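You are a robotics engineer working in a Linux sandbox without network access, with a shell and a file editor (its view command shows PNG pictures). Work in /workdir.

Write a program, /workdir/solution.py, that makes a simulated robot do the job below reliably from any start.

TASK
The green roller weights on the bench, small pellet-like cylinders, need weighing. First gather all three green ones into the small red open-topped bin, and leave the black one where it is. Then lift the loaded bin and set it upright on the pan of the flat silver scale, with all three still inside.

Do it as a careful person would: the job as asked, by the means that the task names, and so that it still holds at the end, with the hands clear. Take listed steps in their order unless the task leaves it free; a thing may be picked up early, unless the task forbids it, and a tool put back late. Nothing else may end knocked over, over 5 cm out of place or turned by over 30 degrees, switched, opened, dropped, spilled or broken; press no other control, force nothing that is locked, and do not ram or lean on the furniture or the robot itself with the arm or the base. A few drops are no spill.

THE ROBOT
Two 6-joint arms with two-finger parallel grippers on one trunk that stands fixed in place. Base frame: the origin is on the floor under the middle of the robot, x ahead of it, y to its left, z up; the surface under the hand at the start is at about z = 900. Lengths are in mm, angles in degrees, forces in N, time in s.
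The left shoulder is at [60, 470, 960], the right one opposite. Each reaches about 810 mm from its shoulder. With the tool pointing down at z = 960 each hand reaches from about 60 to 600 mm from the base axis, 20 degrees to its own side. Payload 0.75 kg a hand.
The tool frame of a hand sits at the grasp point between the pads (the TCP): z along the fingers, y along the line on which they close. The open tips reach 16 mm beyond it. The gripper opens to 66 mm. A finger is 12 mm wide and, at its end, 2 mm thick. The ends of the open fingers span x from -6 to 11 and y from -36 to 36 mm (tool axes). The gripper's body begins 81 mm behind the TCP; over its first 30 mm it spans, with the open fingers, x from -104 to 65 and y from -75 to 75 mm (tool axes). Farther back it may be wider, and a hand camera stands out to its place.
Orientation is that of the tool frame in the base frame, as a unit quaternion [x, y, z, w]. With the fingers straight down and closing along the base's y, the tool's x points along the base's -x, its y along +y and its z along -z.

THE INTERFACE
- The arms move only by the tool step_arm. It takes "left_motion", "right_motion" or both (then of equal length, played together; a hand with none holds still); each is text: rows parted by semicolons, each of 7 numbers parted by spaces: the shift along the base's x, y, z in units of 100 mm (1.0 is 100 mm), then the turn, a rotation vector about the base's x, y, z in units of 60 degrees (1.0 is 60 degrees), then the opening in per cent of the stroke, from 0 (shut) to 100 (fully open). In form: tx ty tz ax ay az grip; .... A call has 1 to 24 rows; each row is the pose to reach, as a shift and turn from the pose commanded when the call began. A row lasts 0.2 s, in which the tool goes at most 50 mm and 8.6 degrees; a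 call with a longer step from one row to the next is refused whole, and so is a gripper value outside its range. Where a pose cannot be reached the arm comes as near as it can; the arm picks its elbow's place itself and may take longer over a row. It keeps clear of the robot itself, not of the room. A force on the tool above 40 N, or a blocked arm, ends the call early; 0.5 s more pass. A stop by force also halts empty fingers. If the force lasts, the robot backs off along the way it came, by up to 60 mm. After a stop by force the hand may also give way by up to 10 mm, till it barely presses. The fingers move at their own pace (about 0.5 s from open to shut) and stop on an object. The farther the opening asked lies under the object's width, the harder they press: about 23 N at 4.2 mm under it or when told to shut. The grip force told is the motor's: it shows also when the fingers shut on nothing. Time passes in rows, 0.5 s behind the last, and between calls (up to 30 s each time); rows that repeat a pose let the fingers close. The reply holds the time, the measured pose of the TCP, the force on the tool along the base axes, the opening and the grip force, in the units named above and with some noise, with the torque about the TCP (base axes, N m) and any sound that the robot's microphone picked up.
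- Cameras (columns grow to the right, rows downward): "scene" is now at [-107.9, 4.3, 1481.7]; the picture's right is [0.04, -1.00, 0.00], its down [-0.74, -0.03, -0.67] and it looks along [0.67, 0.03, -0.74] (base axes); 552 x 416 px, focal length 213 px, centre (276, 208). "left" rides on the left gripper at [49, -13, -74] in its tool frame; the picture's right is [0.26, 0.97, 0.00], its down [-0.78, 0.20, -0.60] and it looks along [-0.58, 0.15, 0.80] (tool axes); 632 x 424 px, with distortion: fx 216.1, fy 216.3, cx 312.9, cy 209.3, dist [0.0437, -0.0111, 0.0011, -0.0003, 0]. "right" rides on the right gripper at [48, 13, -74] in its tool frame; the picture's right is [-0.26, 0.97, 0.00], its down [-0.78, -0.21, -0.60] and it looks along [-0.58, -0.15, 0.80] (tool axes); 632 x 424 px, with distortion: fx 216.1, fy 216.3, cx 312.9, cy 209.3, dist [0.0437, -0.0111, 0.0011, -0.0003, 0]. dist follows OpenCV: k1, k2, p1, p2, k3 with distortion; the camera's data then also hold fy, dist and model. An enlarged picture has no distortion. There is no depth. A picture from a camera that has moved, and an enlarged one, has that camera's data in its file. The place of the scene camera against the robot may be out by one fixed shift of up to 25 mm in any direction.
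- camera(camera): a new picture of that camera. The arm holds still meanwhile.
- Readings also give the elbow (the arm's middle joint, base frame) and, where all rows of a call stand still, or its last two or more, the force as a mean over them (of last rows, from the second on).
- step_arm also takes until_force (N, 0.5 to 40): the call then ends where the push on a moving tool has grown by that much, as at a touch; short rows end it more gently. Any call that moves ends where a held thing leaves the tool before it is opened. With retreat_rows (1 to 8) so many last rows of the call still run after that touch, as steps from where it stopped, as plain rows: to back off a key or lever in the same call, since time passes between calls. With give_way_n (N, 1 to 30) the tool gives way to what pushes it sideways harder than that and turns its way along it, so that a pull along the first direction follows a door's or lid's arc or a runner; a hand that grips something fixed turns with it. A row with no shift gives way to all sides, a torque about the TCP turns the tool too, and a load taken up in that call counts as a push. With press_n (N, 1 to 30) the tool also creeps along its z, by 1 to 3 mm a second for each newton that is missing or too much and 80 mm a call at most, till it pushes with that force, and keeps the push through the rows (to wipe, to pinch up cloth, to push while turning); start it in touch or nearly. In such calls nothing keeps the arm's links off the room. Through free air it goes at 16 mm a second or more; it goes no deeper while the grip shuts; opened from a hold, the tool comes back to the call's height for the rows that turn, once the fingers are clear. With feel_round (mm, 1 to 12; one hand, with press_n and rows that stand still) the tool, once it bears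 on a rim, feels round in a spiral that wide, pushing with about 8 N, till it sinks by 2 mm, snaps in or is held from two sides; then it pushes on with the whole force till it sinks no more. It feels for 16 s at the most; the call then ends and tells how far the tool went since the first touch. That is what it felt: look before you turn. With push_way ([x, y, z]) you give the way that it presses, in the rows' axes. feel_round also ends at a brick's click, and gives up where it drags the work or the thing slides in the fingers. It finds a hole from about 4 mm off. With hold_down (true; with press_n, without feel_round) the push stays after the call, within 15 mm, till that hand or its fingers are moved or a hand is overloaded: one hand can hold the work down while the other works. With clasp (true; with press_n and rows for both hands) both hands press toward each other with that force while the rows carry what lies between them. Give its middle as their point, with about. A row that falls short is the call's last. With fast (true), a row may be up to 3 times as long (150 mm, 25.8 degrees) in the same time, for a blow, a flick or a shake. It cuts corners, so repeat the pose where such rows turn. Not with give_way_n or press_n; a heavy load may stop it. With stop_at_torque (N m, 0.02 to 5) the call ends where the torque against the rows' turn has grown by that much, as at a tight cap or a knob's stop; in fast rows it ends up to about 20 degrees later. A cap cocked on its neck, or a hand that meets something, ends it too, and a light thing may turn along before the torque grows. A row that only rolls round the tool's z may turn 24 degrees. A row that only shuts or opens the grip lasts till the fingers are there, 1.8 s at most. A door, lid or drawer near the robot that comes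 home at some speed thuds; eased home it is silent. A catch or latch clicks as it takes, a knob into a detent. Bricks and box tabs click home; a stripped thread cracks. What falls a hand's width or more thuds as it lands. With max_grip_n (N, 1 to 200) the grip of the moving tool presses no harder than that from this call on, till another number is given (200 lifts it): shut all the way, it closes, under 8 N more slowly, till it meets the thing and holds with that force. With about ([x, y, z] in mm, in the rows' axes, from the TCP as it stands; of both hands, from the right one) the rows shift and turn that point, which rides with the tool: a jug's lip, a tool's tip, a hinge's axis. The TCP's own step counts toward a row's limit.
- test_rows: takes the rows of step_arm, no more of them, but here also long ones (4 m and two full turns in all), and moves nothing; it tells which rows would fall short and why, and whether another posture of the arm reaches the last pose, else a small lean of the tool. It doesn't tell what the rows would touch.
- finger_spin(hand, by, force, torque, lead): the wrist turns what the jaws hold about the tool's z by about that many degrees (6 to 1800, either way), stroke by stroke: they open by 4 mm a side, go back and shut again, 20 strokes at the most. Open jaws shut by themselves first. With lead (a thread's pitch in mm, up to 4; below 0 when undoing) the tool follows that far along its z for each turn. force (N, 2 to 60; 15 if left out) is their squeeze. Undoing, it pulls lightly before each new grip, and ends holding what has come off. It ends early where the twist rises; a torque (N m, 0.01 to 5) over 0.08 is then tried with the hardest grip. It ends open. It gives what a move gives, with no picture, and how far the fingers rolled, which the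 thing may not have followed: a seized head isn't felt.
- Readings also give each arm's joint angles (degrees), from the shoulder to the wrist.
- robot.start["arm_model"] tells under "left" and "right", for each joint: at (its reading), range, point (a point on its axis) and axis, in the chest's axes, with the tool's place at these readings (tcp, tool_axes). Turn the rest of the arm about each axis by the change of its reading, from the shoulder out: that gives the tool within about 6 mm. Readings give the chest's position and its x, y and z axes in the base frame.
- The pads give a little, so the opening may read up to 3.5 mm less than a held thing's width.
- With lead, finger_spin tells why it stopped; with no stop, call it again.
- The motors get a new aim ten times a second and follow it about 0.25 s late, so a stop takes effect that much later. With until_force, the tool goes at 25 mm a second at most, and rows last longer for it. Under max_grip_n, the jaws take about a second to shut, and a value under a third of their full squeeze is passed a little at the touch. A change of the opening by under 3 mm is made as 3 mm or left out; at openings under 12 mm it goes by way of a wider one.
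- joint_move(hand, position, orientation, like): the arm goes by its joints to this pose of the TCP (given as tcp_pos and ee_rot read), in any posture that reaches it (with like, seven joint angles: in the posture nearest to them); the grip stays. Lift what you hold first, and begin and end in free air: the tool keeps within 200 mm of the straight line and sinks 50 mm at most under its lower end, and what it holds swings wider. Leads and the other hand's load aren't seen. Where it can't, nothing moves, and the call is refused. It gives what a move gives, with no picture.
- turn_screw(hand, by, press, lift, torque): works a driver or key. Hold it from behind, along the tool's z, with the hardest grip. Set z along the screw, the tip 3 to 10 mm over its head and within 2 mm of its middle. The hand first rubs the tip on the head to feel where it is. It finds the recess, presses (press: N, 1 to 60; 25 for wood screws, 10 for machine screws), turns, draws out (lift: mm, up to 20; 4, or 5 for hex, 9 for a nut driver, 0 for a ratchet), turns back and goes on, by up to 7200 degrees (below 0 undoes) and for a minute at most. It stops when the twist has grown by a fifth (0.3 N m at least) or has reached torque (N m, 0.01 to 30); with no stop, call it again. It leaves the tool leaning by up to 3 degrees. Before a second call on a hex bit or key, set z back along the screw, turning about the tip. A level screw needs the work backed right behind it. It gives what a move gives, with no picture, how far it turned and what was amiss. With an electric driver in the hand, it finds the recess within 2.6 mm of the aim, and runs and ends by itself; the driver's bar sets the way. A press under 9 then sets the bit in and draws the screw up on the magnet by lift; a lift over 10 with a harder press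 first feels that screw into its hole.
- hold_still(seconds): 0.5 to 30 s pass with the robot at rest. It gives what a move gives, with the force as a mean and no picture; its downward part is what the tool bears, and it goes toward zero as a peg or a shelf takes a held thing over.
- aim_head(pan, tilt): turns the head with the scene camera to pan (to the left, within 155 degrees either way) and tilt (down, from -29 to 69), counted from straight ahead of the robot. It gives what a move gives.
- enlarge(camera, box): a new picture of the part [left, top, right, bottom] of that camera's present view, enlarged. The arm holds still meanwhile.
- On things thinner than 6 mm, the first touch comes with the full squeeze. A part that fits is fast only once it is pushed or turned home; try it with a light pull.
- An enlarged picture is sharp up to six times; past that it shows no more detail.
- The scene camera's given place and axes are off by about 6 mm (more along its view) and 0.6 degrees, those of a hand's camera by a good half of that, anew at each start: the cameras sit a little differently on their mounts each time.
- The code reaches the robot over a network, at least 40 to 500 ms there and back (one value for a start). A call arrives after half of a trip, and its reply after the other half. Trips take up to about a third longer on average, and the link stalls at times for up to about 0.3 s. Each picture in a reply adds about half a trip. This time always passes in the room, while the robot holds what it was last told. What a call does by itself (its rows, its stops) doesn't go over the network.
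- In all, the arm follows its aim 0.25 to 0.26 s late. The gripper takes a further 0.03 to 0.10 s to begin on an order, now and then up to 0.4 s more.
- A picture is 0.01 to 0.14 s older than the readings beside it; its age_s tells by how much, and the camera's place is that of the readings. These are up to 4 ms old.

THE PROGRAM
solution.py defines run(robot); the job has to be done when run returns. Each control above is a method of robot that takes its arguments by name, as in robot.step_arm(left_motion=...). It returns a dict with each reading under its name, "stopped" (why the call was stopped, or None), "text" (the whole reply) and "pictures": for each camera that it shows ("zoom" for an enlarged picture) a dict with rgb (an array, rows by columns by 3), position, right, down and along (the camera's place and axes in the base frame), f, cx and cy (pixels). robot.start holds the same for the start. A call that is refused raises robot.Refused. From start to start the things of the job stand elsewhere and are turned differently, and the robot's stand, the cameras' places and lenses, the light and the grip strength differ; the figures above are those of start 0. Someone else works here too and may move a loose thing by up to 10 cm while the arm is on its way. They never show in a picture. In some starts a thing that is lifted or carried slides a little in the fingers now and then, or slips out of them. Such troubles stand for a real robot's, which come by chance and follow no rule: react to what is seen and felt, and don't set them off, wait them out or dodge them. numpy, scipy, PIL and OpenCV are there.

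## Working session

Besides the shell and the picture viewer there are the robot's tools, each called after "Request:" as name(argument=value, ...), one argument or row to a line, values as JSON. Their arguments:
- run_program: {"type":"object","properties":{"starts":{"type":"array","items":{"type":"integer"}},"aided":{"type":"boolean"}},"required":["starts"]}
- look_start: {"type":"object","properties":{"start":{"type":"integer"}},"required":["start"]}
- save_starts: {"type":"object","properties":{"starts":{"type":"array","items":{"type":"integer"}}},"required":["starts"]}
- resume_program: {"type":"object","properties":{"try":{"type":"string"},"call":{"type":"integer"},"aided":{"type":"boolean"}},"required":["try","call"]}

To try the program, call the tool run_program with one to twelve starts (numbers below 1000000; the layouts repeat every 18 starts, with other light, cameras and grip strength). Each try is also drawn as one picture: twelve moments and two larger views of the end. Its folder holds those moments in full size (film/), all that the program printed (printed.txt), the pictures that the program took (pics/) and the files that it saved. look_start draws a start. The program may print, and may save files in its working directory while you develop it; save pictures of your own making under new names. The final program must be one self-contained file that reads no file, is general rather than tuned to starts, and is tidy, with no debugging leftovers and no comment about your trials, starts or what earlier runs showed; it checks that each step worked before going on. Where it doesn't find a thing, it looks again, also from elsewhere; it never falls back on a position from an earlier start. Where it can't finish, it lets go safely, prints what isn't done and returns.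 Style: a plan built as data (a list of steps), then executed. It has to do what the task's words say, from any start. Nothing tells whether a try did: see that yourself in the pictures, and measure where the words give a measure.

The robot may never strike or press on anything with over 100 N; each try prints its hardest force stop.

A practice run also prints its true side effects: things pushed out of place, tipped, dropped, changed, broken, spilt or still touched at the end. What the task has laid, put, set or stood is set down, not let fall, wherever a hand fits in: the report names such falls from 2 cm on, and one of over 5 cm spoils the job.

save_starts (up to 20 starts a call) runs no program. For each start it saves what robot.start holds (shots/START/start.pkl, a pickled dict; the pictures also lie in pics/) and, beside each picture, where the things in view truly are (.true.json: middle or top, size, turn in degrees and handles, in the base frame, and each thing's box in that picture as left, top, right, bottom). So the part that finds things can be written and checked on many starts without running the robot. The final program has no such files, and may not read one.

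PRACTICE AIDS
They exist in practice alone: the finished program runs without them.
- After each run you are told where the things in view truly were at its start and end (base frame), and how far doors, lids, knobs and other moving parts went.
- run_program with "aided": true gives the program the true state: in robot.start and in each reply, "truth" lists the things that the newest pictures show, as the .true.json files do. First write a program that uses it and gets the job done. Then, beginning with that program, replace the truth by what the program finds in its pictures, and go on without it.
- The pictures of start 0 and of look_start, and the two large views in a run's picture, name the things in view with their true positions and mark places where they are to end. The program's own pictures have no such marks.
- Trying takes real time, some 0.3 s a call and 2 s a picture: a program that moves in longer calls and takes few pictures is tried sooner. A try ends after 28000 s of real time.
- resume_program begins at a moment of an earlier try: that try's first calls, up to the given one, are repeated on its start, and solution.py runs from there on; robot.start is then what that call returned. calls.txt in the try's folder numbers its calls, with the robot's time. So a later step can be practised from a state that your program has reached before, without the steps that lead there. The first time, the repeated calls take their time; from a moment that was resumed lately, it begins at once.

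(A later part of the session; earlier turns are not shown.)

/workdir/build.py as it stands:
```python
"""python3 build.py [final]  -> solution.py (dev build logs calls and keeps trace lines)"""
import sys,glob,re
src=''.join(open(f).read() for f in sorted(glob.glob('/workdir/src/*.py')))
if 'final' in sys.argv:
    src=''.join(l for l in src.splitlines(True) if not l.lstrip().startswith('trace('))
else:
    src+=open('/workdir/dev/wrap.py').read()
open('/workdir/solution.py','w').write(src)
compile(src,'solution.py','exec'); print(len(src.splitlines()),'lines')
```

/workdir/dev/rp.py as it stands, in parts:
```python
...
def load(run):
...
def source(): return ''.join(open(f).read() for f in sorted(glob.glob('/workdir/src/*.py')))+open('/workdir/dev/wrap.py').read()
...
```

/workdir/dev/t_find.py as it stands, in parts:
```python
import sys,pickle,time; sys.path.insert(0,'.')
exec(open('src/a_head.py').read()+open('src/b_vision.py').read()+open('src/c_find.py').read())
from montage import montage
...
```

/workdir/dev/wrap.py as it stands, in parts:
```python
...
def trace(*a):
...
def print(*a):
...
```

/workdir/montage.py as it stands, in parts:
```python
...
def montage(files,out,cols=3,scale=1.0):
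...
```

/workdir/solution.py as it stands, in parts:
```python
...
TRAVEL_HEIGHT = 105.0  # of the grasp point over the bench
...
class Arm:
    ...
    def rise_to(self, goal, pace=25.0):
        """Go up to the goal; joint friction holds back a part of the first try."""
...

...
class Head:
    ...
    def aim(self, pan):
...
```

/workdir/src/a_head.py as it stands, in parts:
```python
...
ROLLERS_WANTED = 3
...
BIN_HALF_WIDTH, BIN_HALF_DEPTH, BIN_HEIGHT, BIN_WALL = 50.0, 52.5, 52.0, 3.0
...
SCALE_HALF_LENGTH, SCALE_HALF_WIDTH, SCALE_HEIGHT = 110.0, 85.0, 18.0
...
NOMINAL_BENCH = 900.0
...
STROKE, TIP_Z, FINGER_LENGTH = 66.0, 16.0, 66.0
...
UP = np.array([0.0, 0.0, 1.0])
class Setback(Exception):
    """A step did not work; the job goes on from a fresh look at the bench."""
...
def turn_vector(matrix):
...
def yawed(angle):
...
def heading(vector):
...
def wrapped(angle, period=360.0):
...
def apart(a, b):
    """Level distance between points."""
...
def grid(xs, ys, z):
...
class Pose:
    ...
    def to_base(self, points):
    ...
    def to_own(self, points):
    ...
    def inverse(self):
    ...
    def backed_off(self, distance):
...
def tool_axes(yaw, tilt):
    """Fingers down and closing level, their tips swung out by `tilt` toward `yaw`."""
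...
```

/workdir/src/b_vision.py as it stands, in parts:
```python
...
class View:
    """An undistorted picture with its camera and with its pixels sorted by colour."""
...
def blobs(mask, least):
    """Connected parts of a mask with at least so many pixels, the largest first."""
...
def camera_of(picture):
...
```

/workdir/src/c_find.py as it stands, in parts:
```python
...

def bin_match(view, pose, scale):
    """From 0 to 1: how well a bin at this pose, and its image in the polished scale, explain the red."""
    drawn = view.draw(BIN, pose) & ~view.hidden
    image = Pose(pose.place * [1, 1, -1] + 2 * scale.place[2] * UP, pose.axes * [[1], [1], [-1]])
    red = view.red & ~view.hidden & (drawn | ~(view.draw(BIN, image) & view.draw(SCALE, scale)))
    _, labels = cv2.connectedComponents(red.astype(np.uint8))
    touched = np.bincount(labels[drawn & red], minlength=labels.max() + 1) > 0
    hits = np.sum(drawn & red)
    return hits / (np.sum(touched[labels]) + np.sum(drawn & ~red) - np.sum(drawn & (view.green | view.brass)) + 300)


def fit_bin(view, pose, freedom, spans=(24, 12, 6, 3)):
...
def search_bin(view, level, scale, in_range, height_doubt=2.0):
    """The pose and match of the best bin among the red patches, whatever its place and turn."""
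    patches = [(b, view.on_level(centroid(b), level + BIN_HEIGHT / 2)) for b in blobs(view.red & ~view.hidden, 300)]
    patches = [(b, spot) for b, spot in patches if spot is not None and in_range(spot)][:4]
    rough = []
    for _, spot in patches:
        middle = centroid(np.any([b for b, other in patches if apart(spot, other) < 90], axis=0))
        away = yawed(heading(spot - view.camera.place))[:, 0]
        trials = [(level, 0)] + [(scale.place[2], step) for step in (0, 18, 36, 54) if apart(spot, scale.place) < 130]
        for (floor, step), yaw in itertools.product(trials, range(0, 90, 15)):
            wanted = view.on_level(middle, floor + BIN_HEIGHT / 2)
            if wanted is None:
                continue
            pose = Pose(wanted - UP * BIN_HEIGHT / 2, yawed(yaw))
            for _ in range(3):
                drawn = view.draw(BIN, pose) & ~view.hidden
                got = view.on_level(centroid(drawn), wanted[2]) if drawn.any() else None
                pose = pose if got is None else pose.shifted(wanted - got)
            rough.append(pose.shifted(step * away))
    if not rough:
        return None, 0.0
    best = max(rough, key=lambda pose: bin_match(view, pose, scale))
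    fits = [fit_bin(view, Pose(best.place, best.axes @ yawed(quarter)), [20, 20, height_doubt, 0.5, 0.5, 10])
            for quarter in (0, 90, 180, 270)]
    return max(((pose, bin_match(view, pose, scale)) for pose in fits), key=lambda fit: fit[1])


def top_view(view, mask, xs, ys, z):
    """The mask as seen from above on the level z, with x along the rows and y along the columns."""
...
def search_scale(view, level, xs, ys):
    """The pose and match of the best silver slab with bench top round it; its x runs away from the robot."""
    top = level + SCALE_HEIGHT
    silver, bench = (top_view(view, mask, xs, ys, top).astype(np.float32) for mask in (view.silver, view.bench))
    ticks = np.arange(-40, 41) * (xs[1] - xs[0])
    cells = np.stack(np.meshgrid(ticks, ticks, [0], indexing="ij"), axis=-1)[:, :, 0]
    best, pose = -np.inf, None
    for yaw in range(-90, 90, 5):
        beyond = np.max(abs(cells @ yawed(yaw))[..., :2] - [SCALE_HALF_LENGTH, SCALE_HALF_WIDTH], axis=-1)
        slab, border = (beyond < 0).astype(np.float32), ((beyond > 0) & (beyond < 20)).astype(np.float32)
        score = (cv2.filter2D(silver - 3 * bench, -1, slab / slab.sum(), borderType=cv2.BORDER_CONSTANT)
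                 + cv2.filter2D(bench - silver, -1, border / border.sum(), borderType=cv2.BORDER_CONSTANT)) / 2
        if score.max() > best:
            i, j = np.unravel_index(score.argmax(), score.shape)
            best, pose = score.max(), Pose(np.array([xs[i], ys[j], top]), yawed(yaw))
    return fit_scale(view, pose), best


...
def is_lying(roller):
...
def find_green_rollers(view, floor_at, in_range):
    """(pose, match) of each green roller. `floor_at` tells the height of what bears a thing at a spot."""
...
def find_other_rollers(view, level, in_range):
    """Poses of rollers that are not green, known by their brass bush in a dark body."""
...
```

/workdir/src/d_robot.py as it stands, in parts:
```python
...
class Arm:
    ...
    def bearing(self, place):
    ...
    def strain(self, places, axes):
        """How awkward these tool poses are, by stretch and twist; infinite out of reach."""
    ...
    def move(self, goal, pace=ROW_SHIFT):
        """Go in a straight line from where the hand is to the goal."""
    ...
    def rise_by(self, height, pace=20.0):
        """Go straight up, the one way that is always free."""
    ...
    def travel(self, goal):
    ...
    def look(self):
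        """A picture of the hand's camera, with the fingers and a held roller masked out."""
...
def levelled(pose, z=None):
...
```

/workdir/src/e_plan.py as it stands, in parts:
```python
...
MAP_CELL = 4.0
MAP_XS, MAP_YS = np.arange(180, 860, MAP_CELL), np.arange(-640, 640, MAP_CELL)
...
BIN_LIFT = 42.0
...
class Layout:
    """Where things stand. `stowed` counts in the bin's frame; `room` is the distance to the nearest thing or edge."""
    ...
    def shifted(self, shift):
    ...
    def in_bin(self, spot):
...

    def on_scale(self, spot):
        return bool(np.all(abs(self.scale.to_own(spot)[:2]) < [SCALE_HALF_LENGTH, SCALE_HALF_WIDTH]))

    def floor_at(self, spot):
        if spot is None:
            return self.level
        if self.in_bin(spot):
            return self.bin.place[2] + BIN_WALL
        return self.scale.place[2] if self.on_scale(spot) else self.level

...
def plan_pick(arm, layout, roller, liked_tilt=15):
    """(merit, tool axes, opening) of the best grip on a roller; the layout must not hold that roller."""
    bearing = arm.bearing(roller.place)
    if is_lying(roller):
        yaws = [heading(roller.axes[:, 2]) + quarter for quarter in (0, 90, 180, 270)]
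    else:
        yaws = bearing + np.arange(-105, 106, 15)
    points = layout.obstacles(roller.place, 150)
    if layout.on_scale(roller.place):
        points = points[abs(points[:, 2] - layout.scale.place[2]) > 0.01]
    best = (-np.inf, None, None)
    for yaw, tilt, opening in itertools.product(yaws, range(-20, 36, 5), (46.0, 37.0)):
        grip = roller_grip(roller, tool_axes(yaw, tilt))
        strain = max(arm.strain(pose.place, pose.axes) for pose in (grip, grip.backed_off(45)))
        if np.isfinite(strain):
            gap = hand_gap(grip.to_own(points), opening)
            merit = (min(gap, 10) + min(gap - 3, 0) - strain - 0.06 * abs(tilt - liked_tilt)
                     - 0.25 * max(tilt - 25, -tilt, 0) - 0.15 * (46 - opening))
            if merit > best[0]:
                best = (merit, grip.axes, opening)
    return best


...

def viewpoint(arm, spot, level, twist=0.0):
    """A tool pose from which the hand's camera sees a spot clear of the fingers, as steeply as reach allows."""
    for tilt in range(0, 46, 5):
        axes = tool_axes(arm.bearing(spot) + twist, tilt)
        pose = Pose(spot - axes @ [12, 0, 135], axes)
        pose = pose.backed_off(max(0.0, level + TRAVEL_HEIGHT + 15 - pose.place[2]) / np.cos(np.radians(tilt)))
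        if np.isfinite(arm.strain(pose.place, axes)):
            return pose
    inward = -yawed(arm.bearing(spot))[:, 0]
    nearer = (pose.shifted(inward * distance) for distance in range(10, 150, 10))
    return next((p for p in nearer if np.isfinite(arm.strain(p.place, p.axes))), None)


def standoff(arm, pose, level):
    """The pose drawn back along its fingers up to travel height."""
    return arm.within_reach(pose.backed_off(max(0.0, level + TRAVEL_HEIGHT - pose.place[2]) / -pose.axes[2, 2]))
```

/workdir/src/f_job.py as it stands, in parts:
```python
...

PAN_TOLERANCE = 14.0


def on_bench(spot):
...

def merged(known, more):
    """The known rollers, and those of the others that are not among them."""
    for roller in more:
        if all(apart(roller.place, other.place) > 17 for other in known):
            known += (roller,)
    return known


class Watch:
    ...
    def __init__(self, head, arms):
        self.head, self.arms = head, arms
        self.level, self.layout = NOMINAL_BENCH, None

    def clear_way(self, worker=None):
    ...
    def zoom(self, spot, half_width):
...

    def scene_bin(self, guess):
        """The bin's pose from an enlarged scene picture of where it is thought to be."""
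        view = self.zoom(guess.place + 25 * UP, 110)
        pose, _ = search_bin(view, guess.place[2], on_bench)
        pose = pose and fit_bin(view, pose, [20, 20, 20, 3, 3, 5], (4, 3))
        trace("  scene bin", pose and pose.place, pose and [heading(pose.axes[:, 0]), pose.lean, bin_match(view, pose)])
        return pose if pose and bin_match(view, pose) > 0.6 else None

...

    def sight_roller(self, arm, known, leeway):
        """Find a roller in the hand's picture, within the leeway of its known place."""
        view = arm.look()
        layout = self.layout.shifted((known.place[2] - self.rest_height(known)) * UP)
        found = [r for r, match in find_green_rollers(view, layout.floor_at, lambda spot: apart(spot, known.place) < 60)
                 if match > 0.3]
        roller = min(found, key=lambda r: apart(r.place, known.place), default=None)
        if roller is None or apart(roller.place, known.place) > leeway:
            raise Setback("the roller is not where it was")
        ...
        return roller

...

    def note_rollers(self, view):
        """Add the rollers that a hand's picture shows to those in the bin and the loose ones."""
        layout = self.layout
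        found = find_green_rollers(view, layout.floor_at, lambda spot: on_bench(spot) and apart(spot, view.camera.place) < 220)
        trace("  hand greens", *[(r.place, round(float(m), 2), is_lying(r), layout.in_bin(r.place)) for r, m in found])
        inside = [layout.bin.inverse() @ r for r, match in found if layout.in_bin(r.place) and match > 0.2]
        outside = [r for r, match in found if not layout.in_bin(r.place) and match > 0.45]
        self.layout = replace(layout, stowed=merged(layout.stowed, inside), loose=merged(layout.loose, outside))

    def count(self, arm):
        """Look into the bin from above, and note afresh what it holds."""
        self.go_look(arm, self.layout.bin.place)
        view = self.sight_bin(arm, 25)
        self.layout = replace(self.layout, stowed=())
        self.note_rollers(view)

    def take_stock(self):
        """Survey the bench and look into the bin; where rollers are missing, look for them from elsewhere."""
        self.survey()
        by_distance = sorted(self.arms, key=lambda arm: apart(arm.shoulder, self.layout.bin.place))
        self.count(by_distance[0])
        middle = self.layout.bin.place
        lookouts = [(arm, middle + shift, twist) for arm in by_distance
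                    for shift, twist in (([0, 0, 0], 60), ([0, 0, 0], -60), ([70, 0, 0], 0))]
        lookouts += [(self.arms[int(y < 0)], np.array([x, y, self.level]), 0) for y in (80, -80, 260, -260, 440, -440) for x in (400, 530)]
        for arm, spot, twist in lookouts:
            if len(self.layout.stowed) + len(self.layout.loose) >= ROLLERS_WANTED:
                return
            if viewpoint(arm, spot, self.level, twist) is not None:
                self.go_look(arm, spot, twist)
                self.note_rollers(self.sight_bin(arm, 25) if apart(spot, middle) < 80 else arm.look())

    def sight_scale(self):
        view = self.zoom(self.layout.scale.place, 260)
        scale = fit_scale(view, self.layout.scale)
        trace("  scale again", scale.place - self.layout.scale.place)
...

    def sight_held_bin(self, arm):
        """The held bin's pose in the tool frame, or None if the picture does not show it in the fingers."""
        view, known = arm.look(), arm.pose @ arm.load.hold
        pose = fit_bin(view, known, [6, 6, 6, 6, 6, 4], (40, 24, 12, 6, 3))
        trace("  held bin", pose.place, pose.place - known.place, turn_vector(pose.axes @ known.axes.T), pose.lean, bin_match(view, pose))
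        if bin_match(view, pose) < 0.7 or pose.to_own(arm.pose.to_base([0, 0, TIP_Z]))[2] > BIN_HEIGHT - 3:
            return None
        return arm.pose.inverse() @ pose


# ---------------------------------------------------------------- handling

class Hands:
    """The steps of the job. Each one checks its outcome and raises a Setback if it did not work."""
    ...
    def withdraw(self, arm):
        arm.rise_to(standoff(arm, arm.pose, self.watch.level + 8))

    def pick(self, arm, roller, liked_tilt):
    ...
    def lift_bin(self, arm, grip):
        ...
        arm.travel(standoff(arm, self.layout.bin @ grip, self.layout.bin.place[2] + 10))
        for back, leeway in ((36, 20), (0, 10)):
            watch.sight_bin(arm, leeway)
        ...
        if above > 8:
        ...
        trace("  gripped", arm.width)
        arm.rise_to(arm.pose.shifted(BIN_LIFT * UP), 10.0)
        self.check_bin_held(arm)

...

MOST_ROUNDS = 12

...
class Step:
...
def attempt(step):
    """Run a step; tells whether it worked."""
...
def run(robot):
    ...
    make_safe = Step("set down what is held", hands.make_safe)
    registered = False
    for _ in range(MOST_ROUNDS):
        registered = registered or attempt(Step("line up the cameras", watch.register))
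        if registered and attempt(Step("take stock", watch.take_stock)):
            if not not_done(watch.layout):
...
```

```bash
cd /workdir; python3 - <<'E'
p='src/c_find.py'; s=open(p).read()
s=s.replace('''    best = max(rough, key=lambda pose: bin_match(view, pose, scale))
''','''    best = max(rough, key=lambda pose: bin_match(view, pose, scale)
               - 0.2 * (is_over(scale, pose.place) != (pose.place[2] > level + SCALE_HEIGHT / 2)))
''')
s=s.replace('''def bin_match(''','''def is_over(scale, spot):
    return bool(np.all(abs(scale.to_own(spot)[:2]) < [SCALE_HALF_LENGTH, SCALE_HALF_WIDTH]))


def bin_match(''',1)
s=s.replace('''    silver, bench = (top_view(view, mask, xs, ys, top).astype(np.float32) for mask in (view.silver, view.bench))
''','''    silver, bench, red = (top_view(view, mask, xs, ys, top).astype(np.float32) for mask in (view.silver, view.bench, view.red))
''')
s=s.replace("cv2.filter2D(silver - 3 * bench,","cv2.filter2D(silver + 0.6 * red - 3 * bench,")
open(p,'w').write(s)

p='src/e_plan.py'; s=open(p).read()
s=s.replace('''    def on_scale(self, spot):
        return bool(np.all(abs(self.scale.to_own(spot)[:2]) < [SCALE_HALF_LENGTH, SCALE_HALF_WIDTH]))

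''','')
s=s.replace("self.on_scale(spot)","is_over(self.scale, spot)").replace("layout.on_scale(roller.place)","is_over(layout.scale, roller.place)")
old=s[s.index("def viewpoint("):s.index("def standoff(")]
new='''def viewpoint(arm, spot, level, twist=0.0, least_tilt=0):
    """A tool pose from which the hand's camera sees a spot clear of the fingers, as steeply as reach allows; or None."""
    for distance, tilt in itertools.product((135, 190, 250), range(least_tilt, 51, 5)):
        axes = tool_axes(arm.bearing(spot) + twist, tilt)
        pose = Pose(spot - axes @ [12, 0, distance], axes)
        pose = pose.backed_off(max(0.0, level + TRAVEL_HEIGHT + 15 - pose.place[2]) / np.cos(np.radians(tilt)))
        if np.isfinite(arm.strain(pose.place, axes)):
            return pose
    return None


'''
s=s.replace(old,new)
open(p,'w').write(s)

p='src/f_job.py'; s=open(p).read()
old=s[s.index("    def scene_bin("):s.index("    def sight_roller(")]
new='''    def scene_bin(self, spot, scale, height_doubt):
        """The bin's pose from an enlarged scene picture of where it is thought to be, or None."""
        view = self.zoom(spot + 25 * UP, 110)
        pose, _ = search_bin(view, self.level, scale, on_bench, height_doubt)
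        pose = pose and fit_bin(view, pose, [20, 20, 2 * height_doubt, 3, 3, 5], (8, 4, 3))
        trace("  scene bin", pose and pose.place, pose and [heading(pose.axes[:, 0]), pose.lean, bin_match(view, pose, scale)])
        return pose if pose and bin_match(view, pose, scale) > 0.6 else None

    def survey(self):
        """Map the bench with the scene camera, turning the head if the bin or the scale is not found."""
        self.clear_way()
        height_doubt = 2.0 if self.calibrated else 15.0
        for pan in (0, 30, -30):
            self.head.aim(pan)
            tiles = [self.zoom(np.array([480, y + 5 * pan, self.level]), 330) for y in (200, -200)]
            scale, match = max((search_scale(tile, self.level, MAP_XS, MAP_YS) for tile in tiles), key=by_match)
            trace("  scale", scale.place, [heading(scale.axes[:, 0]), match])
            rough, _ = max((search_bin(tile, self.level, scale, on_bench, height_doubt) for tile in tiles), key=by_match)
            bin_pose = rough and self.scene_bin(rough.place, scale, height_doubt)
            if bin_pose and match > 0.5:
                self.layout = Layout(self.level, bin_pose, scale)
                return tiles
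        raise Setback("the bin or the scale is not in sight")

    def map_bench(self):
        """Survey the bench, and note its loose rollers and its free room."""
        tiles, layout = self.survey(), self.layout
        if layout.bin.lean < 5:
            floor = layout.scale.place[2] if is_over(layout.scale, layout.bin.place) else layout.level
            layout = replace(layout, bin=levelled(layout.bin, floor))
        greens = sorted((found for tile in tiles for found in find_green_rollers(tile, layout.floor_at, on_bench)), key=by_match)
        trace("  greens", *[(r.place, round(float(m), 2), is_lying(r)) for r, m in greens])
        loose = merged((), (roller for roller, match in reversed(greens) if match > 0.3 and not layout.in_bin(roller.place)))
        others = merged(loose, (r for tile in tiles for r in find_other_rollers(tile, layout.level, on_bench)))[len(loose):]
        layout = replace(layout, loose=loose, others=others)
        self.layout = replace(layout, room=free_room(tiles, layout))

    def calibrate(self):
        """Bring both hands and the scene camera into line, by the bin that all of them see."""
        self.survey()
        seen_from_head, scale = self.layout.bin, self.layout.scale
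        self.layout = self.layout.shifted((self.level - seen_from_head.place[2]) * UP)
        sightings = []
        for arm in sorted(self.arms, key=lambda arm: apart(arm.shoulder, seen_from_head.place)):
            steepest = viewpoint(arm, self.layout.bin.place, self.level)
            for twist, tilt in ((0, 0), (45, 20), (-45, 20), (0, 40 if steepest and steepest.lean < 30 else 50)):
                if self.go_look(arm, self.layout.bin.place, twist, tilt):
                    self.sight_bin(arm, 70)
                    sightings.append((arm, arm.joints, arm.pose.inverse() @ self.layout.bin))
                    self.layout = replace(self.layout, bin=calibrate(self.arms, sightings, self.level))
        self.clear_way()
        again = self.scene_bin(seen_from_head.place, scale, 15.0)
        if again is None or apart(again.place, seen_from_head.place) > 10 or not sightings:
            raise Setback("the bin was moved")
        self.head.shift = self.layout.bin.place - (seen_from_head.place + again.place) / 2
        self.level, self.calibrated = self.layout.bin.place[2], True
        trace("calibrated", self.head.shift, self.layout.bin.place, heading(self.layout.bin.axes[:, 0]), *[a.offsets for a in self.arms])

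    def go_look(self, arm, spot, twist=0.0, least_tilt=0):
        """Take the hand to where it sees the spot; tells whether there is such a place."""
        pose = viewpoint(arm, spot, self.level, twist, least_tilt)
        if pose is not None:
            self.clear_way(arm)
            arm.travel(pose)
        return pose is not None

    def sight_bin(self, arm, leeway):
        """Find the bin in the hand's picture, within the leeway of its known place; returns the picture."""
        view, known, scale = arm.look(), self.layout.bin, self.layout.scale
        freedom = [8, 8, 3, 1.2, 1.2, 5] if self.calibrated else [20, 20, 10, 4, 4, 5]
        pose = fit_bin(view, known, freedom, (32, 20, 10, 5, 3))
        if bin_match(view, pose, scale) < 0.88:
            found, _ = search_bin(view, self.level, scale, lambda spot: apart(spot, known.place) < 170, freedom[2])
            if found is not None:
                turned = wrapped(heading(found.axes[:, 0]) - heading(known.axes[:, 0]), 90)
                found = fit_bin(view, Pose(found.place, yawed(turned) @ known.axes), freedom)
                pose = max(pose, found, key=lambda p: bin_match(view, p, scale))
        match = bin_match(view, pose, scale)
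        trace("  hand bin", arm.side, arm.pose.place, pose.place, pose.place - known.place, turn_vector(pose.axes @ known.axes.T), match)
        if match < 0.7:
            raise Setback("the hand's camera does not find the bin")
        self.layout = replace(self.layout, bin=levelled(pose) if self.calibrated and pose.lean < 5 else pose)
        if apart(pose.place, known.place) > leeway or abs(turn_vector(pose.axes @ known.axes.T)[2]) > 20:
            raise Setback("the bin was moved")
        return view

'''
s=s.replace(old,new)
s=s.replace("self.level, self.layout = NOMINAL_BENCH, None","self.level, self.layout, self.calibrated = NOMINAL_BENCH, None, False")
s=s.replace('''def merged(known, more):
    """The known rollers, and those of the others that are not among them."""
    for roller in more:
        if all(apart(roller.place, other.place) > 17 for other in known):
            known += (roller,)
    return known
''','''def by_match(found):
    return found[1]


def merged(known, more, least_gap=17.0):
    """The known rollers, and those of the others that are not among them."""
    for roller in more:
        if all(apart(roller.place, other.place) > least_gap for other in known):
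            known += (roller,)
    return known


def free_room(tiles, layout):
    """For each cell of the map, the distance to the bench's edge or to any thing but the bin and the green rollers."""
    cells = grid(MAP_XS, MAP_YS, layout.level)
    free = np.all(abs(layout.bin.to_own(cells)[:, :2]) < [BIN_HALF_WIDTH + 6, BIN_HALF_DEPTH + 6], axis=1)
    for roller in layout.loose:
        free |= apart(cells, roller.place) < 30
    free = free.reshape(len(MAP_XS), -1)
    for tile in tiles:
        free |= top_view(tile, tile.bench, MAP_XS, MAP_YS, layout.level)
    free = blobs(ndimage.binary_opening(free, iterations=2), 0)[0]
    free &= MAP_CELL * np.cumsum(free, axis=0) > BENCH_FRONT
    return MAP_CELL * ndimage.distance_transform_edt(np.pad(free, 1))[1:-1, 1:-1]
''')
s=s.replace("PAN_TOLERANCE = 14.0\n","PAN_TOLERANCE = 14.0\nBENCH_FRONT = 28.0  # the bench's front face, which looks like so much more of its top\n")

old=s[s.index("    def note_rollers("):s.index("    def sight_scale(")]
new='''    def note_rollers(self, view):
        """Add the rollers that a hand's picture shows in the bin, and loose ones as far as some are missing."""
        layout = self.layout
        found = find_green_rollers(view, layout.floor_at, lambda spot: on_bench(spot) and apart(spot, view.camera.place) < 220)
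        trace("  hand greens", *[(r.place, round(float(m), 2), is_lying(r), layout.in_bin(r.place)) for r, m in found])
        inside = [layout.bin.inverse() @ r for r, match in found if layout.in_bin(r.place) and match > 0.2]
        outside = [r for r, match in found if not layout.in_bin(r.place) and match > 0.45]
        stowed = merged(layout.stowed, inside)
        loose = merged(layout.loose, outside, 22.0)[:max(len(layout.loose), ROLLERS_WANTED - len(stowed))]
        self.layout = replace(layout, stowed=stowed, loose=loose)

    def count(self, arm):
        """Look into the bin from above, and note afresh what it holds."""
        if not self.go_look(arm, self.layout.bin.place):
            raise Setback("the bin is too far to look into")
        view = self.sight_bin(arm, 40)
        self.layout = replace(self.layout, stowed=())
        self.note_rollers(view)

    def take_stock(self):
        """Map the bench and look into the bin; where rollers are missing, look for them from elsewhere."""
        self.map_bench()
        by_distance = sorted(self.arms, key=lambda arm: apart(arm.shoulder, self.layout.bin.place))
        self.count(by_distance[0])
        middle = self.layout.bin.place
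        lookouts = [(arm, middle + shift, twist) for arm in by_distance
                    for shift, twist in (([70, 0, 0], 0), ([0, 0, 0], 60), ([0, 0, 0], -60))]
        lookouts += [(self.arms[int(y < 0)], np.array([x, y, self.level]), 0) for y in (80, -80, 260, -260, 440, -440) for x in (400, 530)]
        for arm, spot, twist in lookouts:
            if len(self.layout.stowed) + len(self.layout.loose) >= ROLLERS_WANTED:
                return
            if self.go_look(arm, spot, twist):
                self.note_rollers(self.sight_bin(arm, 25) if apart(spot, middle) < 1 else arm.look())

'''
s=s.replace(old,new)
old=s[s.index("    def sight_held_bin("):s.index("# ---------------------------------------------------------------- handling")]
new='''    def sight_held_bin(self, arm):
        """The held bin's pose in the tool frame, or None if the picture does not show it in the fingers."""
        view, known, scale = arm.look(), arm.pose @ arm.load.hold, self.layout.scale
        fitted = fit_bin(view, known, [6, 6, 6, 5, 5, 3], (40, 24, 12, 6, 3))
        matches = [bin_match(view, pose, scale) for pose in (known, fitted)]
        trace("  held bin", fitted.place, fitted.place - known.place, turn_vector(fitted.axes @ known.axes.T), fitted.lean, matches)
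        pose = fitted if matches[1] > matches[0] + 0.03 else known
        if max(matches) < 0.7 or pose.to_own(arm.pose.to_base([0, 0, TIP_Z]))[2] > BIN_HEIGHT - 3:
            return None
        return arm.pose.inverse() @ pose


'''
s=s.replace(old,new)
s=s.replace('''        arm.rise_to(standoff(arm, arm.pose, self.watch.level + 8))
''','''        arm.rise_by(50)
        arm.move(standoff(arm, arm.pose, self.watch.level))
''')
s=s.replace("arm.rise_to(arm.pose.shifted(BIN_LIFT * UP), 10.0)","arm.rise_by(BIN_LIFT, 10.0)")
s=s.replace('''    registered = False
''','').replace('''        registered = registered or attempt(Step("line up the cameras", watch.register))
        if registered and attempt(''','''        if (watch.calibrated or attempt(Step("line up the cameras", watch.calibrate))) and attempt(''')
s=s.replace("MOST_ROUNDS = 12","MOST_ROUNDS = 6")
s=s.replace("for back, leeway in ((36, 20), (0, 10)):","for back, leeway in ((36, 30), (0, 12)):")
open(p,'w').write(s)
E
cat > dev/t_room.py <<'E'
import sys; sys.path.insert(0,'dev')
from rp import *
from montage import montage
exec(source())
ims=[]
for run,shift,lv in (('006_start3',[-8.1,-9,-5],903),('006_start7',[2.4,10.2,-16.1],900.7),('006_start9',[-10.9,24.1,-4.6],896.1),('006_start13',[2.3,-6.7,-2.4],898.7)):
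    st,log,_=load(run); i=[i for i,e in enumerate(log) if e and e[0]=='enlarge' and i>18][0]
    V=[View(p,camera_of(p).shifted(np.array(shift))) for p in (log[j][2]['pictures']['zoom'] for j in (i,i+1))]
    sc,m=max((search_scale(v,lv,MAP_XS,MAP_YS) for v in V),key=by_match); b,_=max((search_bin(v,lv,sc,on_bench) for v in V),key=by_match)
    room=free_room(V,Layout(lv,b,sc)); first=MAP_XS[(room>0).argmax(0)]
    builtins.print(run,m,'front edge minus scale x',np.percentile(first[60:260],[5,50,95])-sc.place[0])
    ims.append(cv2.applyColorMap(np.clip(room*2.5,0,255).astype(np.uint8)[::-1,::-1],cv2.COLORMAP_TURBO))
montage(ims,'m1.png',2,1.5)
E
python3 dev/t_room.py; python3 build.py
```

```text
006_start3 0.9297471 front edge minus scale x [-128.4062158 -124.4062158 -124.4062158]
006_start7 0.94192016 front edge minus scale x [-124.23622765 -124.23622765 -124.23622765]
006_start9 0.9686252 front edge minus scale x [-125.01697474 -121.01697474 -121.01697474]
006_start13 0.94670737 front edge minus scale x [-121.9220048 -121.9220048 -117.9220048]
1529 lines
```

View /workdir/m1.png

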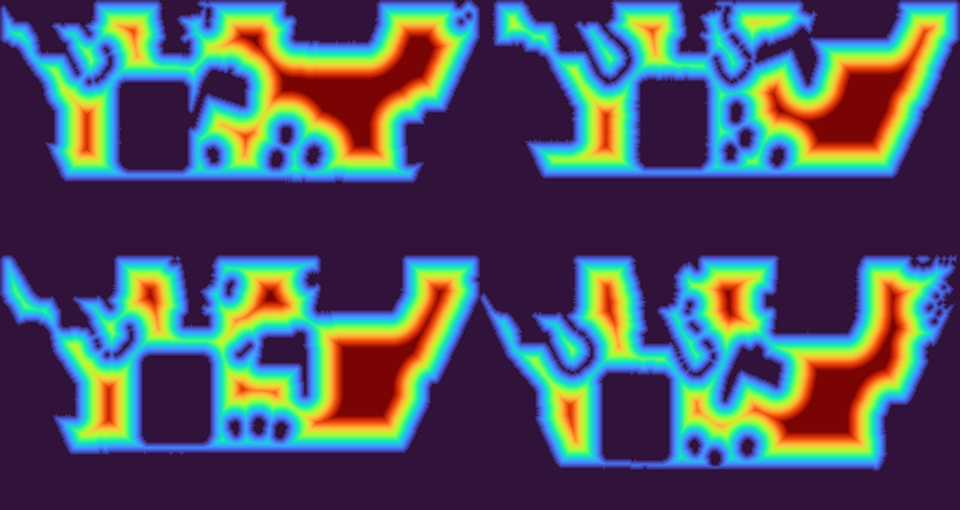

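Request:
run_program(
  starts=[21,25,27,31,19,24],
)

```text
start 21: the program ran to its end; ended at 419 s after 221 calls; force stops 0; side effects: none; picture: runs/007_start21/film.png
truly, at the start (base frame, mm): sixteen gram roller weight middle [495.0, -129.0, 909.0], turned 51.0 degrees; parts bin middle [546.0, 45.0, 926.0], turned 162.0 degrees; sixteen gram roller weight middle [431.0, -105.0, 909.0], turned 120.0 degrees; sixteen gram roller weight middle [442.0, -199.0, 909.0], turned -39.0 degrees; parts scale pan top [528.0, 210.0, 918.0], turned -90.0 degrees; parts scale tare button middle [424.0, 155.0, 919.0], slid to -0.0 (shut 0.0, open 2.0); worn roller weight middle [440.0, 60.0, 909.0], turned 90.0 degrees; parts scale middle [510.0, 210.0, 909.0], turned -90.0 degrees; cloth middle [484.0, -504.0, 905.0], its own corners [[525.0, -553.0, 901.0], [528.0, -547.0, 902.0], [531.0, -543.0, 903.0], [524.0, -547.0, 906.0]], 29% lying open; solder reel middle [460.0, -952.0, 937.0], turned -90.0 degrees; soldering iron lead middle [611.0, -628.0, 906.0]
truly, at the end (base frame, mm): sixteen gram roller weight middle [515.0, 230.0, 930.0], turned 105.0 degrees; parts bin middle [526.0, 211.0, 944.0], turned 178.0 degrees; sixteen gram roller weight middle [549.0, 228.0, 930.0], turned 171.0 degrees; sixteen gram roller weight middle [527.0, 197.0, 930.0], turned 12.0 degrees; parts scale pan top [528.0, 210.0, 918.0], turned -90.0 degrees; cloth middle [484.0, -504.0, 905.0], its own corners [[525.0, -553.0, 901.0], [528.0, -547.0, 902.0], [531.0, -543.0, 903.0], [524.0, -547.0, 906.0]], 29% lying open; flat lead battery middle [520.0, 550.0, 959.0], turned -90.0 degrees; parts scale middle [510.0, 210.0, 909.0], turned -90.0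 degrees; worn roller weight middle [440.0, 60.0, 909.0], turned 90.0 degrees
truly, parts that move: parts scale tare button slides from 0 (shut) to 2 (open) mm: -0 at the start, -0 to -0 on the way, -0 at the end; load key slides from 0 (shut) to 4 (open) mm: -0 at the start, -0 to -0 on the way, -0 at the end; injector fuel head turns from 0 (shut) to 85 (open) degrees: 85 at the start, 85 to 85 on the way, 85 at the end; charger mode dial turns from 0 (shut) to 120 (open) degrees: 0 at the start, 0 to 0 on the way, 0 at the end; injector test key slides from 0 (shut) to 4 (open) mm: -0 at the start, -0 to -0 on the way, -0 at the end
150 set it into the bin: the roller came to rest on something
221 Done: the bin stands on the pan with the three green rollers.

start 25: the program ran to its end; ended at 325 s after 180 calls; force stops 3, the hardest at 40 N; side effects: none; picture: runs/007_start25/film.png
truly, at the start (base frame, mm): sixteen gram roller weight middle [544.0, -53.0, 909.0], turned -21.0 degrees; parts bin middle [651.0, -174.0, 926.0], turned 112.0 degrees; sixteen gram roller weight middle [479.0, -79.0, 909.0], turned -89.0 degrees; sixteen gram roller weight middle [430.0, -163.0, 909.0], turned -109.0 degrees; parts scale pan top [528.0, 110.0, 918.0], turned -90.0 degrees; parts scale tare button middle [424.0, 55.0, 919.0], slid to -0.0 (shut 0.0, open 2.0); worn roller weight middle [440.0, -40.0, 909.0], turned 90.0 degrees; parts scale middle [510.0, 110.0, 909.0], turned -90.0 degrees
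truly, at the end (base frame, mm): sixteen gram roller weight middle [520.0, 91.0, 930.0], turned -69.0 degrees; parts bin middle [530.0, 106.0, 944.0], turned 89.0 degrees; sixteen gram roller weight middle [529.0, 138.0, 930.0], turned -128.0 degrees; sixteen gram roller weight middle [544.0, 94.0, 930.0], turned -167.0 degrees; parts scale pan top [528.0, 110.0, 918.0], turned -90.0 degrees; flat lead battery middle [520.0, 450.0, 959.0], turned -90.0 degrees; cloth middle [484.0, -604.0, 905.0], its own corners [[525.0, -653.0, 901.0], [528.0, -647.0, 902.0], [531.0, -643.0, 903.0], [524.0, -647.0, 906.0]], 29% lying open; parts scale tare button middle [424.0, 55.0, 919.0], slid to -0.0 (shut 0.0, open 2.0); parts scale middle [510.0, 110.0, 909.0], turned -90.0 degrees; worn roller weight middle [440.0, -40.0, 909.0], turned 90.0 degrees
truly, parts that move: parts scale tare button slides from 0 (shut) to 2 (open) mm: -0 at the start, -0 to -0 on the way, -0 at the end; injector test key slides from 0 (shut) to 4 (open) mm: -0 at the start, -0 to -0 on the way, -0 at the end; injector fuel head turns from 0 (shut) to 85 (open) degrees: 85 at the start, 85 to 85 on the way, 85 at the end; load key slides from 0 (shut) to 4 (open) mm: -0 at the start, -0 to -0 on the way, -0 at the end; charger mode dial turns from 0 (shut) to 120 (open) degrees: 0 at the start, 0 to 0 on the way, 0 at the end; springs drawer slides from 0 (shut) to 115 (open) mm: -0 at the start, -0 to -0 on the way, -0 at the end; oil seals drawer slides from 0 (shut) to 115 (open) mm: 0 at the start, 0 to 0 on the way, 0 at the end
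54 set it into the bin: the right arm was stopped: stopped in row 3 (right hand): the force on the tool passed its limit at 40 N (the readings are from after the stop); the commanded pose is now the measured one
57 set down what is held: the right arm was stopped: stopped in row 4 (right hand): the force on the tool passed its limit at 40 N (the readings are from after the stop); the commanded pose is now the measured one
84 set it into the bin: the right arm was stopped: stopped in row 3 (right hand): the force on the tool passed its limit at 40 N (the readings are from after the stop); the commanded pose is now the measured one
167 take stock: the bin was moved
173 take stock: the bin was moved
179 take stock: the bin was moved
180 Not done: only 0 of 3 green rollers are seen in the bin

start 27: the program ran to its end; ended at 312 s after 177 calls; force stops 0; side effects: none; picture: runs/007_start27/film.png
truly, at the start (base frame, mm): sixteen gram roller weight middle [613.0, -155.0, 909.0], turned 27.0 degrees; parts bin middle [515.0, -113.0, 926.0], turned 0.0 degrees; sixteen gram roller weight middle [395.0, -51.0, 909.0], turned -11.0 degrees; sixteen gram roller weight middle [384.0, -107.0, 909.0], turned -6.0 degrees; parts scale pan top [478.0, 160.0, 918.0], turned -90.0 degrees; parts scale tare button middle [374.0, 105.0, 919.0], slid to -0.0 (shut 0.0, open 2.0); worn roller weight middle [390.0, 10.0, 909.0], turned 90.0 degrees; parts scale middle [460.0, 160.0, 909.0], turned -90.0 degrees; test plug lead middle [656.0, 17.0, 910.0]; test plug middle [680.0, 110.0, 942.0], turned 90.0 degrees
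truly, at the end (base frame, mm): sixteen gram roller weight middle [613.0, -155.0, 909.0], turned 27.0 degrees; parts bin middle [515.0, -116.0, 926.0], turned 0.0 degrees; sixteen gram roller weight middle [515.0, -101.0, 912.0], turned 28.0 degrees; sixteen gram roller weight middle [540.0, -130.0, 912.0], turned -49.0 degrees; parts scale pan top [478.0, 160.0, 918.0], turned -90.0 degrees; flat lead battery middle [470.0, 500.0, 959.0], turned -90.0 degrees; cloth middle [434.0, -554.0, 905.0], its own corners [[475.0, -603.0, 901.0], [478.0, -597.0, 902.0], [481.0, -593.0, 903.0], [474.0, -597.0, 906.0]], 29% lying open; parts scale middle [460.0, 160.0, 909.0], turned -90.0 degrees; charging plug lead middle [654.0, 338.0, 910.0]; charging plug middle [680.0, 430.0, 942.0], turned 90.0 degrees
truly, parts that move: parts scale tare button slides from 0 (shut) to 2 (open) mm: -0 at the start, -0 to -0 on the way, -0 at the end; injector fuel head turns from 0 (shut) to 85 (open) degrees: 85 at the start, 85 to 85 on the way, 85 at the end; injector test key slides from 0 (shut) to 4 (open) mm: -0 at the start, -0 to -0 on the way, -0 at the end; load key slides from 0 (shut) to 4 (open) mm: -0 at the start, -0 to -0 on the way, -0 at the end; springs drawer slides from 0 (shut) to 115 (open) mm: -0 at the start, -0 to -0 on the way, -0 at the end; oil seals drawer slides from 0 (shut) to 115 (open) mm: 0 at the start, 0 to 0 on the way, 0 at the end
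89 pick up a roller: the roller is not where it was
107 pick up a roller: the roller is not where it was
124 pick up a roller: the roller is not where it was
142 pick up a roller: the roller is not where it was
158 pick up a roller: the roller is not where it was
174 pick up a roller: the roller is not where it was
177 Not done: only 2 of 3 green rollers are seen in the bin; the bin does not stand on the pan

start 31: the program ran to its end; ended at 286 s after 155 calls; force stops 0; side effects: none; picture: runs/007_start31/film.png
truly, at the start (base frame, mm): sixteen gram roller weight middle [579.0, -103.0, 909.0], turned 75.0 degrees; parts bin middle [476.0, -86.0, 926.0], turned -114.0 degrees; sixteen gram roller weight middle [339.0, -79.0, 909.0], turned -155.0 degrees; sixteen gram roller weight middle [309.0, 6.0, 909.0], turned -148.0 degrees; parts scale pan top [428.0, 210.0, 918.0], turned -90.0 degrees; parts scale tare button middle [324.0, 155.0, 919.0], slid to -0.0 (shut 0.0, open 2.0); worn roller weight middle [340.0, 60.0, 909.0], turned 90.0 degrees; parts scale middle [410.0, 210.0, 909.0], turned -90.0 degrees; test plug lead middle [606.0, 67.0, 910.0]; test plug middle [630.0, 160.0, 942.0], turned 90.0 degrees; cloth middle [384.0, -504.0, 905.0], its own corners [[426.0, -553.0, 901.0], [428.0, -546.0, 902.0], [431.0, -543.0, 903.0], [425.0, -546.0, 906.0]], 29% lying open
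truly, at the end (base frame, mm): sixteen gram roller weight middle [458.0, 204.0, 930.0], turned -6.0 degrees; parts bin middle [428.0, 204.0, 944.0], turned -90.0 degrees; sixteen gram roller weight middle [433.0, 169.0, 932.0], turned 86.0 degrees; sixteen gram roller weight middle [410.0, 231.0, 930.0], turned -119.0 degrees; parts scale pan top [428.0, 210.0, 918.0], turned -90.0 degrees; flat lead battery middle [420.0, 550.0, 959.0], turned -90.0 degrees; cloth middle [384.0, -504.0, 905.0], its own corners [[426.0, -553.0, 901.0], [428.0, -546.0, 902.0], [431.0, -543.0, 903.0], [425.0, -546.0, 906.0]], 29% lying open; parts scale middle [410.0, 210.0, 909.0], turned -90.0 degrees; charging plug lead middle [604.0, 388.0, 910.0]; worn roller weight middle [340.0, 60.0, 909.0], turned 90.0 degrees; charging plug middle [630.0, 480.0, 942.0], turned 90.0 degrees; soldering iron lead middle [511.0, -627.0, 906.0]; charger mode dial middle [690.0, 430.0, 969.0], turned to 0.0 degrees (shut 0.0, open 120.0); test plug middle [630.0, 160.0, 942.0], turned 90.0 degrees
truly, parts that move: parts scale tare button slides from 0 (shut) to 2 (open) mm: -0 at the start, -0 to -0 on the way, -0 at the end; charger mode dial turns from 0 (shut) to 120 (open) degrees: 0 at the start, 0 to 0 on the way, 0 at the end; injector fuel head turns from 0 (shut) to 85 (open) degrees: 85 at the start, 85 to 85 on the way, 85 at the end; injector test key slides from 0 (shut) to 4 (open) mm: -0 at the start, -0 to -0 on the way, -0 at the end; load key slides from 0 (shut) to 4 (open) mm: -0 at the start, -0 to -0 on the way, -0 at the end
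155 Done: the bin stands on the pan with the three green rollers.

start 19: the program ran to its end; ended at 334 s after 184 calls; force stops 0; side effects: none; picture: runs/007_start19/film.png
truly, at the start (base frame, mm): sixteen gram roller weight middle [575.0, -68.0, 909.0], turned 59.0 degrees; parts bin middle [466.0, 38.0, 926.0], turned 166.0 degrees; sixteen gram roller weight middle [373.0, -151.0, 909.0], turned 179.0 degrees; sixteen gram roller weight middle [505.0, -153.0, 909.0], turned 81.0 degrees; parts scale pan top [428.0, 210.0, 918.0], turned -90.0 degrees; parts scale tare button middle [324.0, 155.0, 919.0], slid to -0.0 (shut 0.0, open 2.0); worn roller weight middle [340.0, 60.0, 909.0], turned 90.0 degrees; parts scale middle [410.0, 210.0, 909.0], turned -90.0 degrees; test plug lead middle [606.0, 67.0, 910.0]; cloth middle [384.0, -504.0, 905.0], its own corners [[425.0, -553.0, 901.0], [428.0, -547.0, 902.0], [431.0, -543.0, 903.0], [424.0, -547.0, 906.0]], 29% lying open; test plug middle [630.0, 160.0, 942.0], turned 90.0 degrees; injector fuel head middle [735.0, -200.0, 1172.0], turned to 85.0 degrees (shut 0.0, open 85.0)
truly, at the end (base frame, mm): sixteen gram roller weight middle [425.0, 209.0, 930.0], turned 134.0 degrees; parts bin middle [429.0, 210.0, 944.0], turned 178.0 degrees; sixteen gram roller weight middle [452.0, 223.0, 930.0], turned -121.0 degrees; sixteen gram roller weight middle [439.0, 176.0, 930.0], turned 90.0 degrees; parts scale pan top [428.0, 210.0, 918.0], turned -90.0 degrees; cloth middle [384.0, -504.0, 905.0], its own corners [[425.0, -553.0, 901.0], [428.0, -547.0, 902.0], [431.0, -543.0, 903.0], [424.0, -547.0, 906.0]], 29% lying open; flat lead battery middle [420.0, 550.0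, 959.0], turned -90.0 degrees; parts scale middle [410.0, 210.0, 909.0], turned -90.0 degrees; charging plug lead middle [604.0, 388.0, 910.0]; worn roller weight middle [340.0, 60.0, 909.0], turned 90.0 degrees; charging plug middle [630.0, 480.0, 942.0], turned 90.0 degrees; soldering iron lead middle [511.0, -628.0, 906.0]; charger mode dial middle [690.0, 430.0, 969.0], turned to 0.0 degrees (shut 0.0, open 120.0); test plug middle [630.0, 160.0, 942.0], turned 90.0 degrees
truly, parts that move: parts scale tare button slides from 0 (shut) to 2 (open) mm: -0 at the start, -0 to -0 on the way, -0 at the end; injector fuel head turns from 0 (shut) to 85 (open) degrees: 85 at the start, 85 to 85 on the way, 85 at the end; charger mode dial turns from 0 (shut) to 120 (open) degrees: 0 at the start, 0 to 0 on the way, 0 at the end; load key slides from 0 (shut) to 4 (open) mm: -0 at the start, -0 to -0 on the way, -0 at the end; injector test key slides from 0 (shut) to 4 (open) mm: -0 at the start, -0 to -0 on the way, -0 at the end
184 Done: the bin stands on the pan with the three green rollers.

start 24: the program ran to its end; ended at 240 s after 141 calls; force stops 0; side effects: none; picture: runs/007_start24/film.png
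truly, at the start (base frame, mm): sixteen gram roller weight middle [436.0, -181.0, 909.0], turned 39.0 degrees; parts bin middle [481.0, -20.0, 926.0], turned -101.0 degrees; sixteen gram roller weight middle [380.0, -54.0, 909.0], turned 49.0 degrees; sixteen gram roller weight middle [552.0, -152.0, 909.0], turned 75.0 degrees; parts scale pan top [478.0, 160.0, 918.0], turned -90.0 degrees; parts scale tare button middle [374.0, 105.0, 919.0], slid to -0.0 (shut 0.0, open 2.0); worn roller weight middle [390.0, 10.0, 909.0], turned 90.0 degrees; parts scale middle [460.0, 160.0, 909.0], turned -90.0 degrees; test plug lead middle [656.0, 17.0, 910.0]
truly, at the end (base frame, mm): sixteen gram roller weight middle [456.0, 121.0, 930.0], turned 6.0 degrees; parts bin middle [478.0, 156.0, 944.0], turned -90.0 degrees; sixteen gram roller weight middle [489.0, 144.0, 930.0], turned 37.0 degrees; sixteen gram roller weight middle [482.0, 121.0, 930.0], turned 130.0 degrees; parts scale pan top [478.0, 160.0, 918.0], turned -90.0 degrees; flat lead battery middle [470.0, 500.0, 959.0], turned -90.0 degrees; cloth middle [434.0, -554.0, 905.0], its own corners [[475.0, -603.0, 901.0], [478.0, -597.0, 902.0], [481.0, -593.0, 903.0], [474.0, -597.0, 906.0]], 29% lying open; parts scale middle [460.0, 160.0, 909.0], turned -90.0 degrees; charging plug lead middle [654.0, 338.0, 910.0]; worn roller weight middle [390.0, 10.0, 909.0], turned 90.0 degrees
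truly, parts that move: parts scale tare button slides from 0 (shut) to 2 (open) mm: -0 at the start, -0 to -0 on the way, -0 at the end; load key slides from 0 (shut) to 4 (open) mm: -0 at the start, -0 to -0 on the way, -0 at the end; injector fuel head turns from 0 (shut) to 85 (open) degrees: 85 at the start, 85 to 85 on the way, 85 at the end; injector test key slides from 0 (shut) to 4 (open) mm: -0 at the start, -0 to -0 on the way, -0 at the end; charger mode dial turns from 0 (shut) to 120 (open) degrees: 0 at the start, 0 to 0 on the way, 0 at the end
141 Done: the bin stands on the pan with the three green rollers.
```

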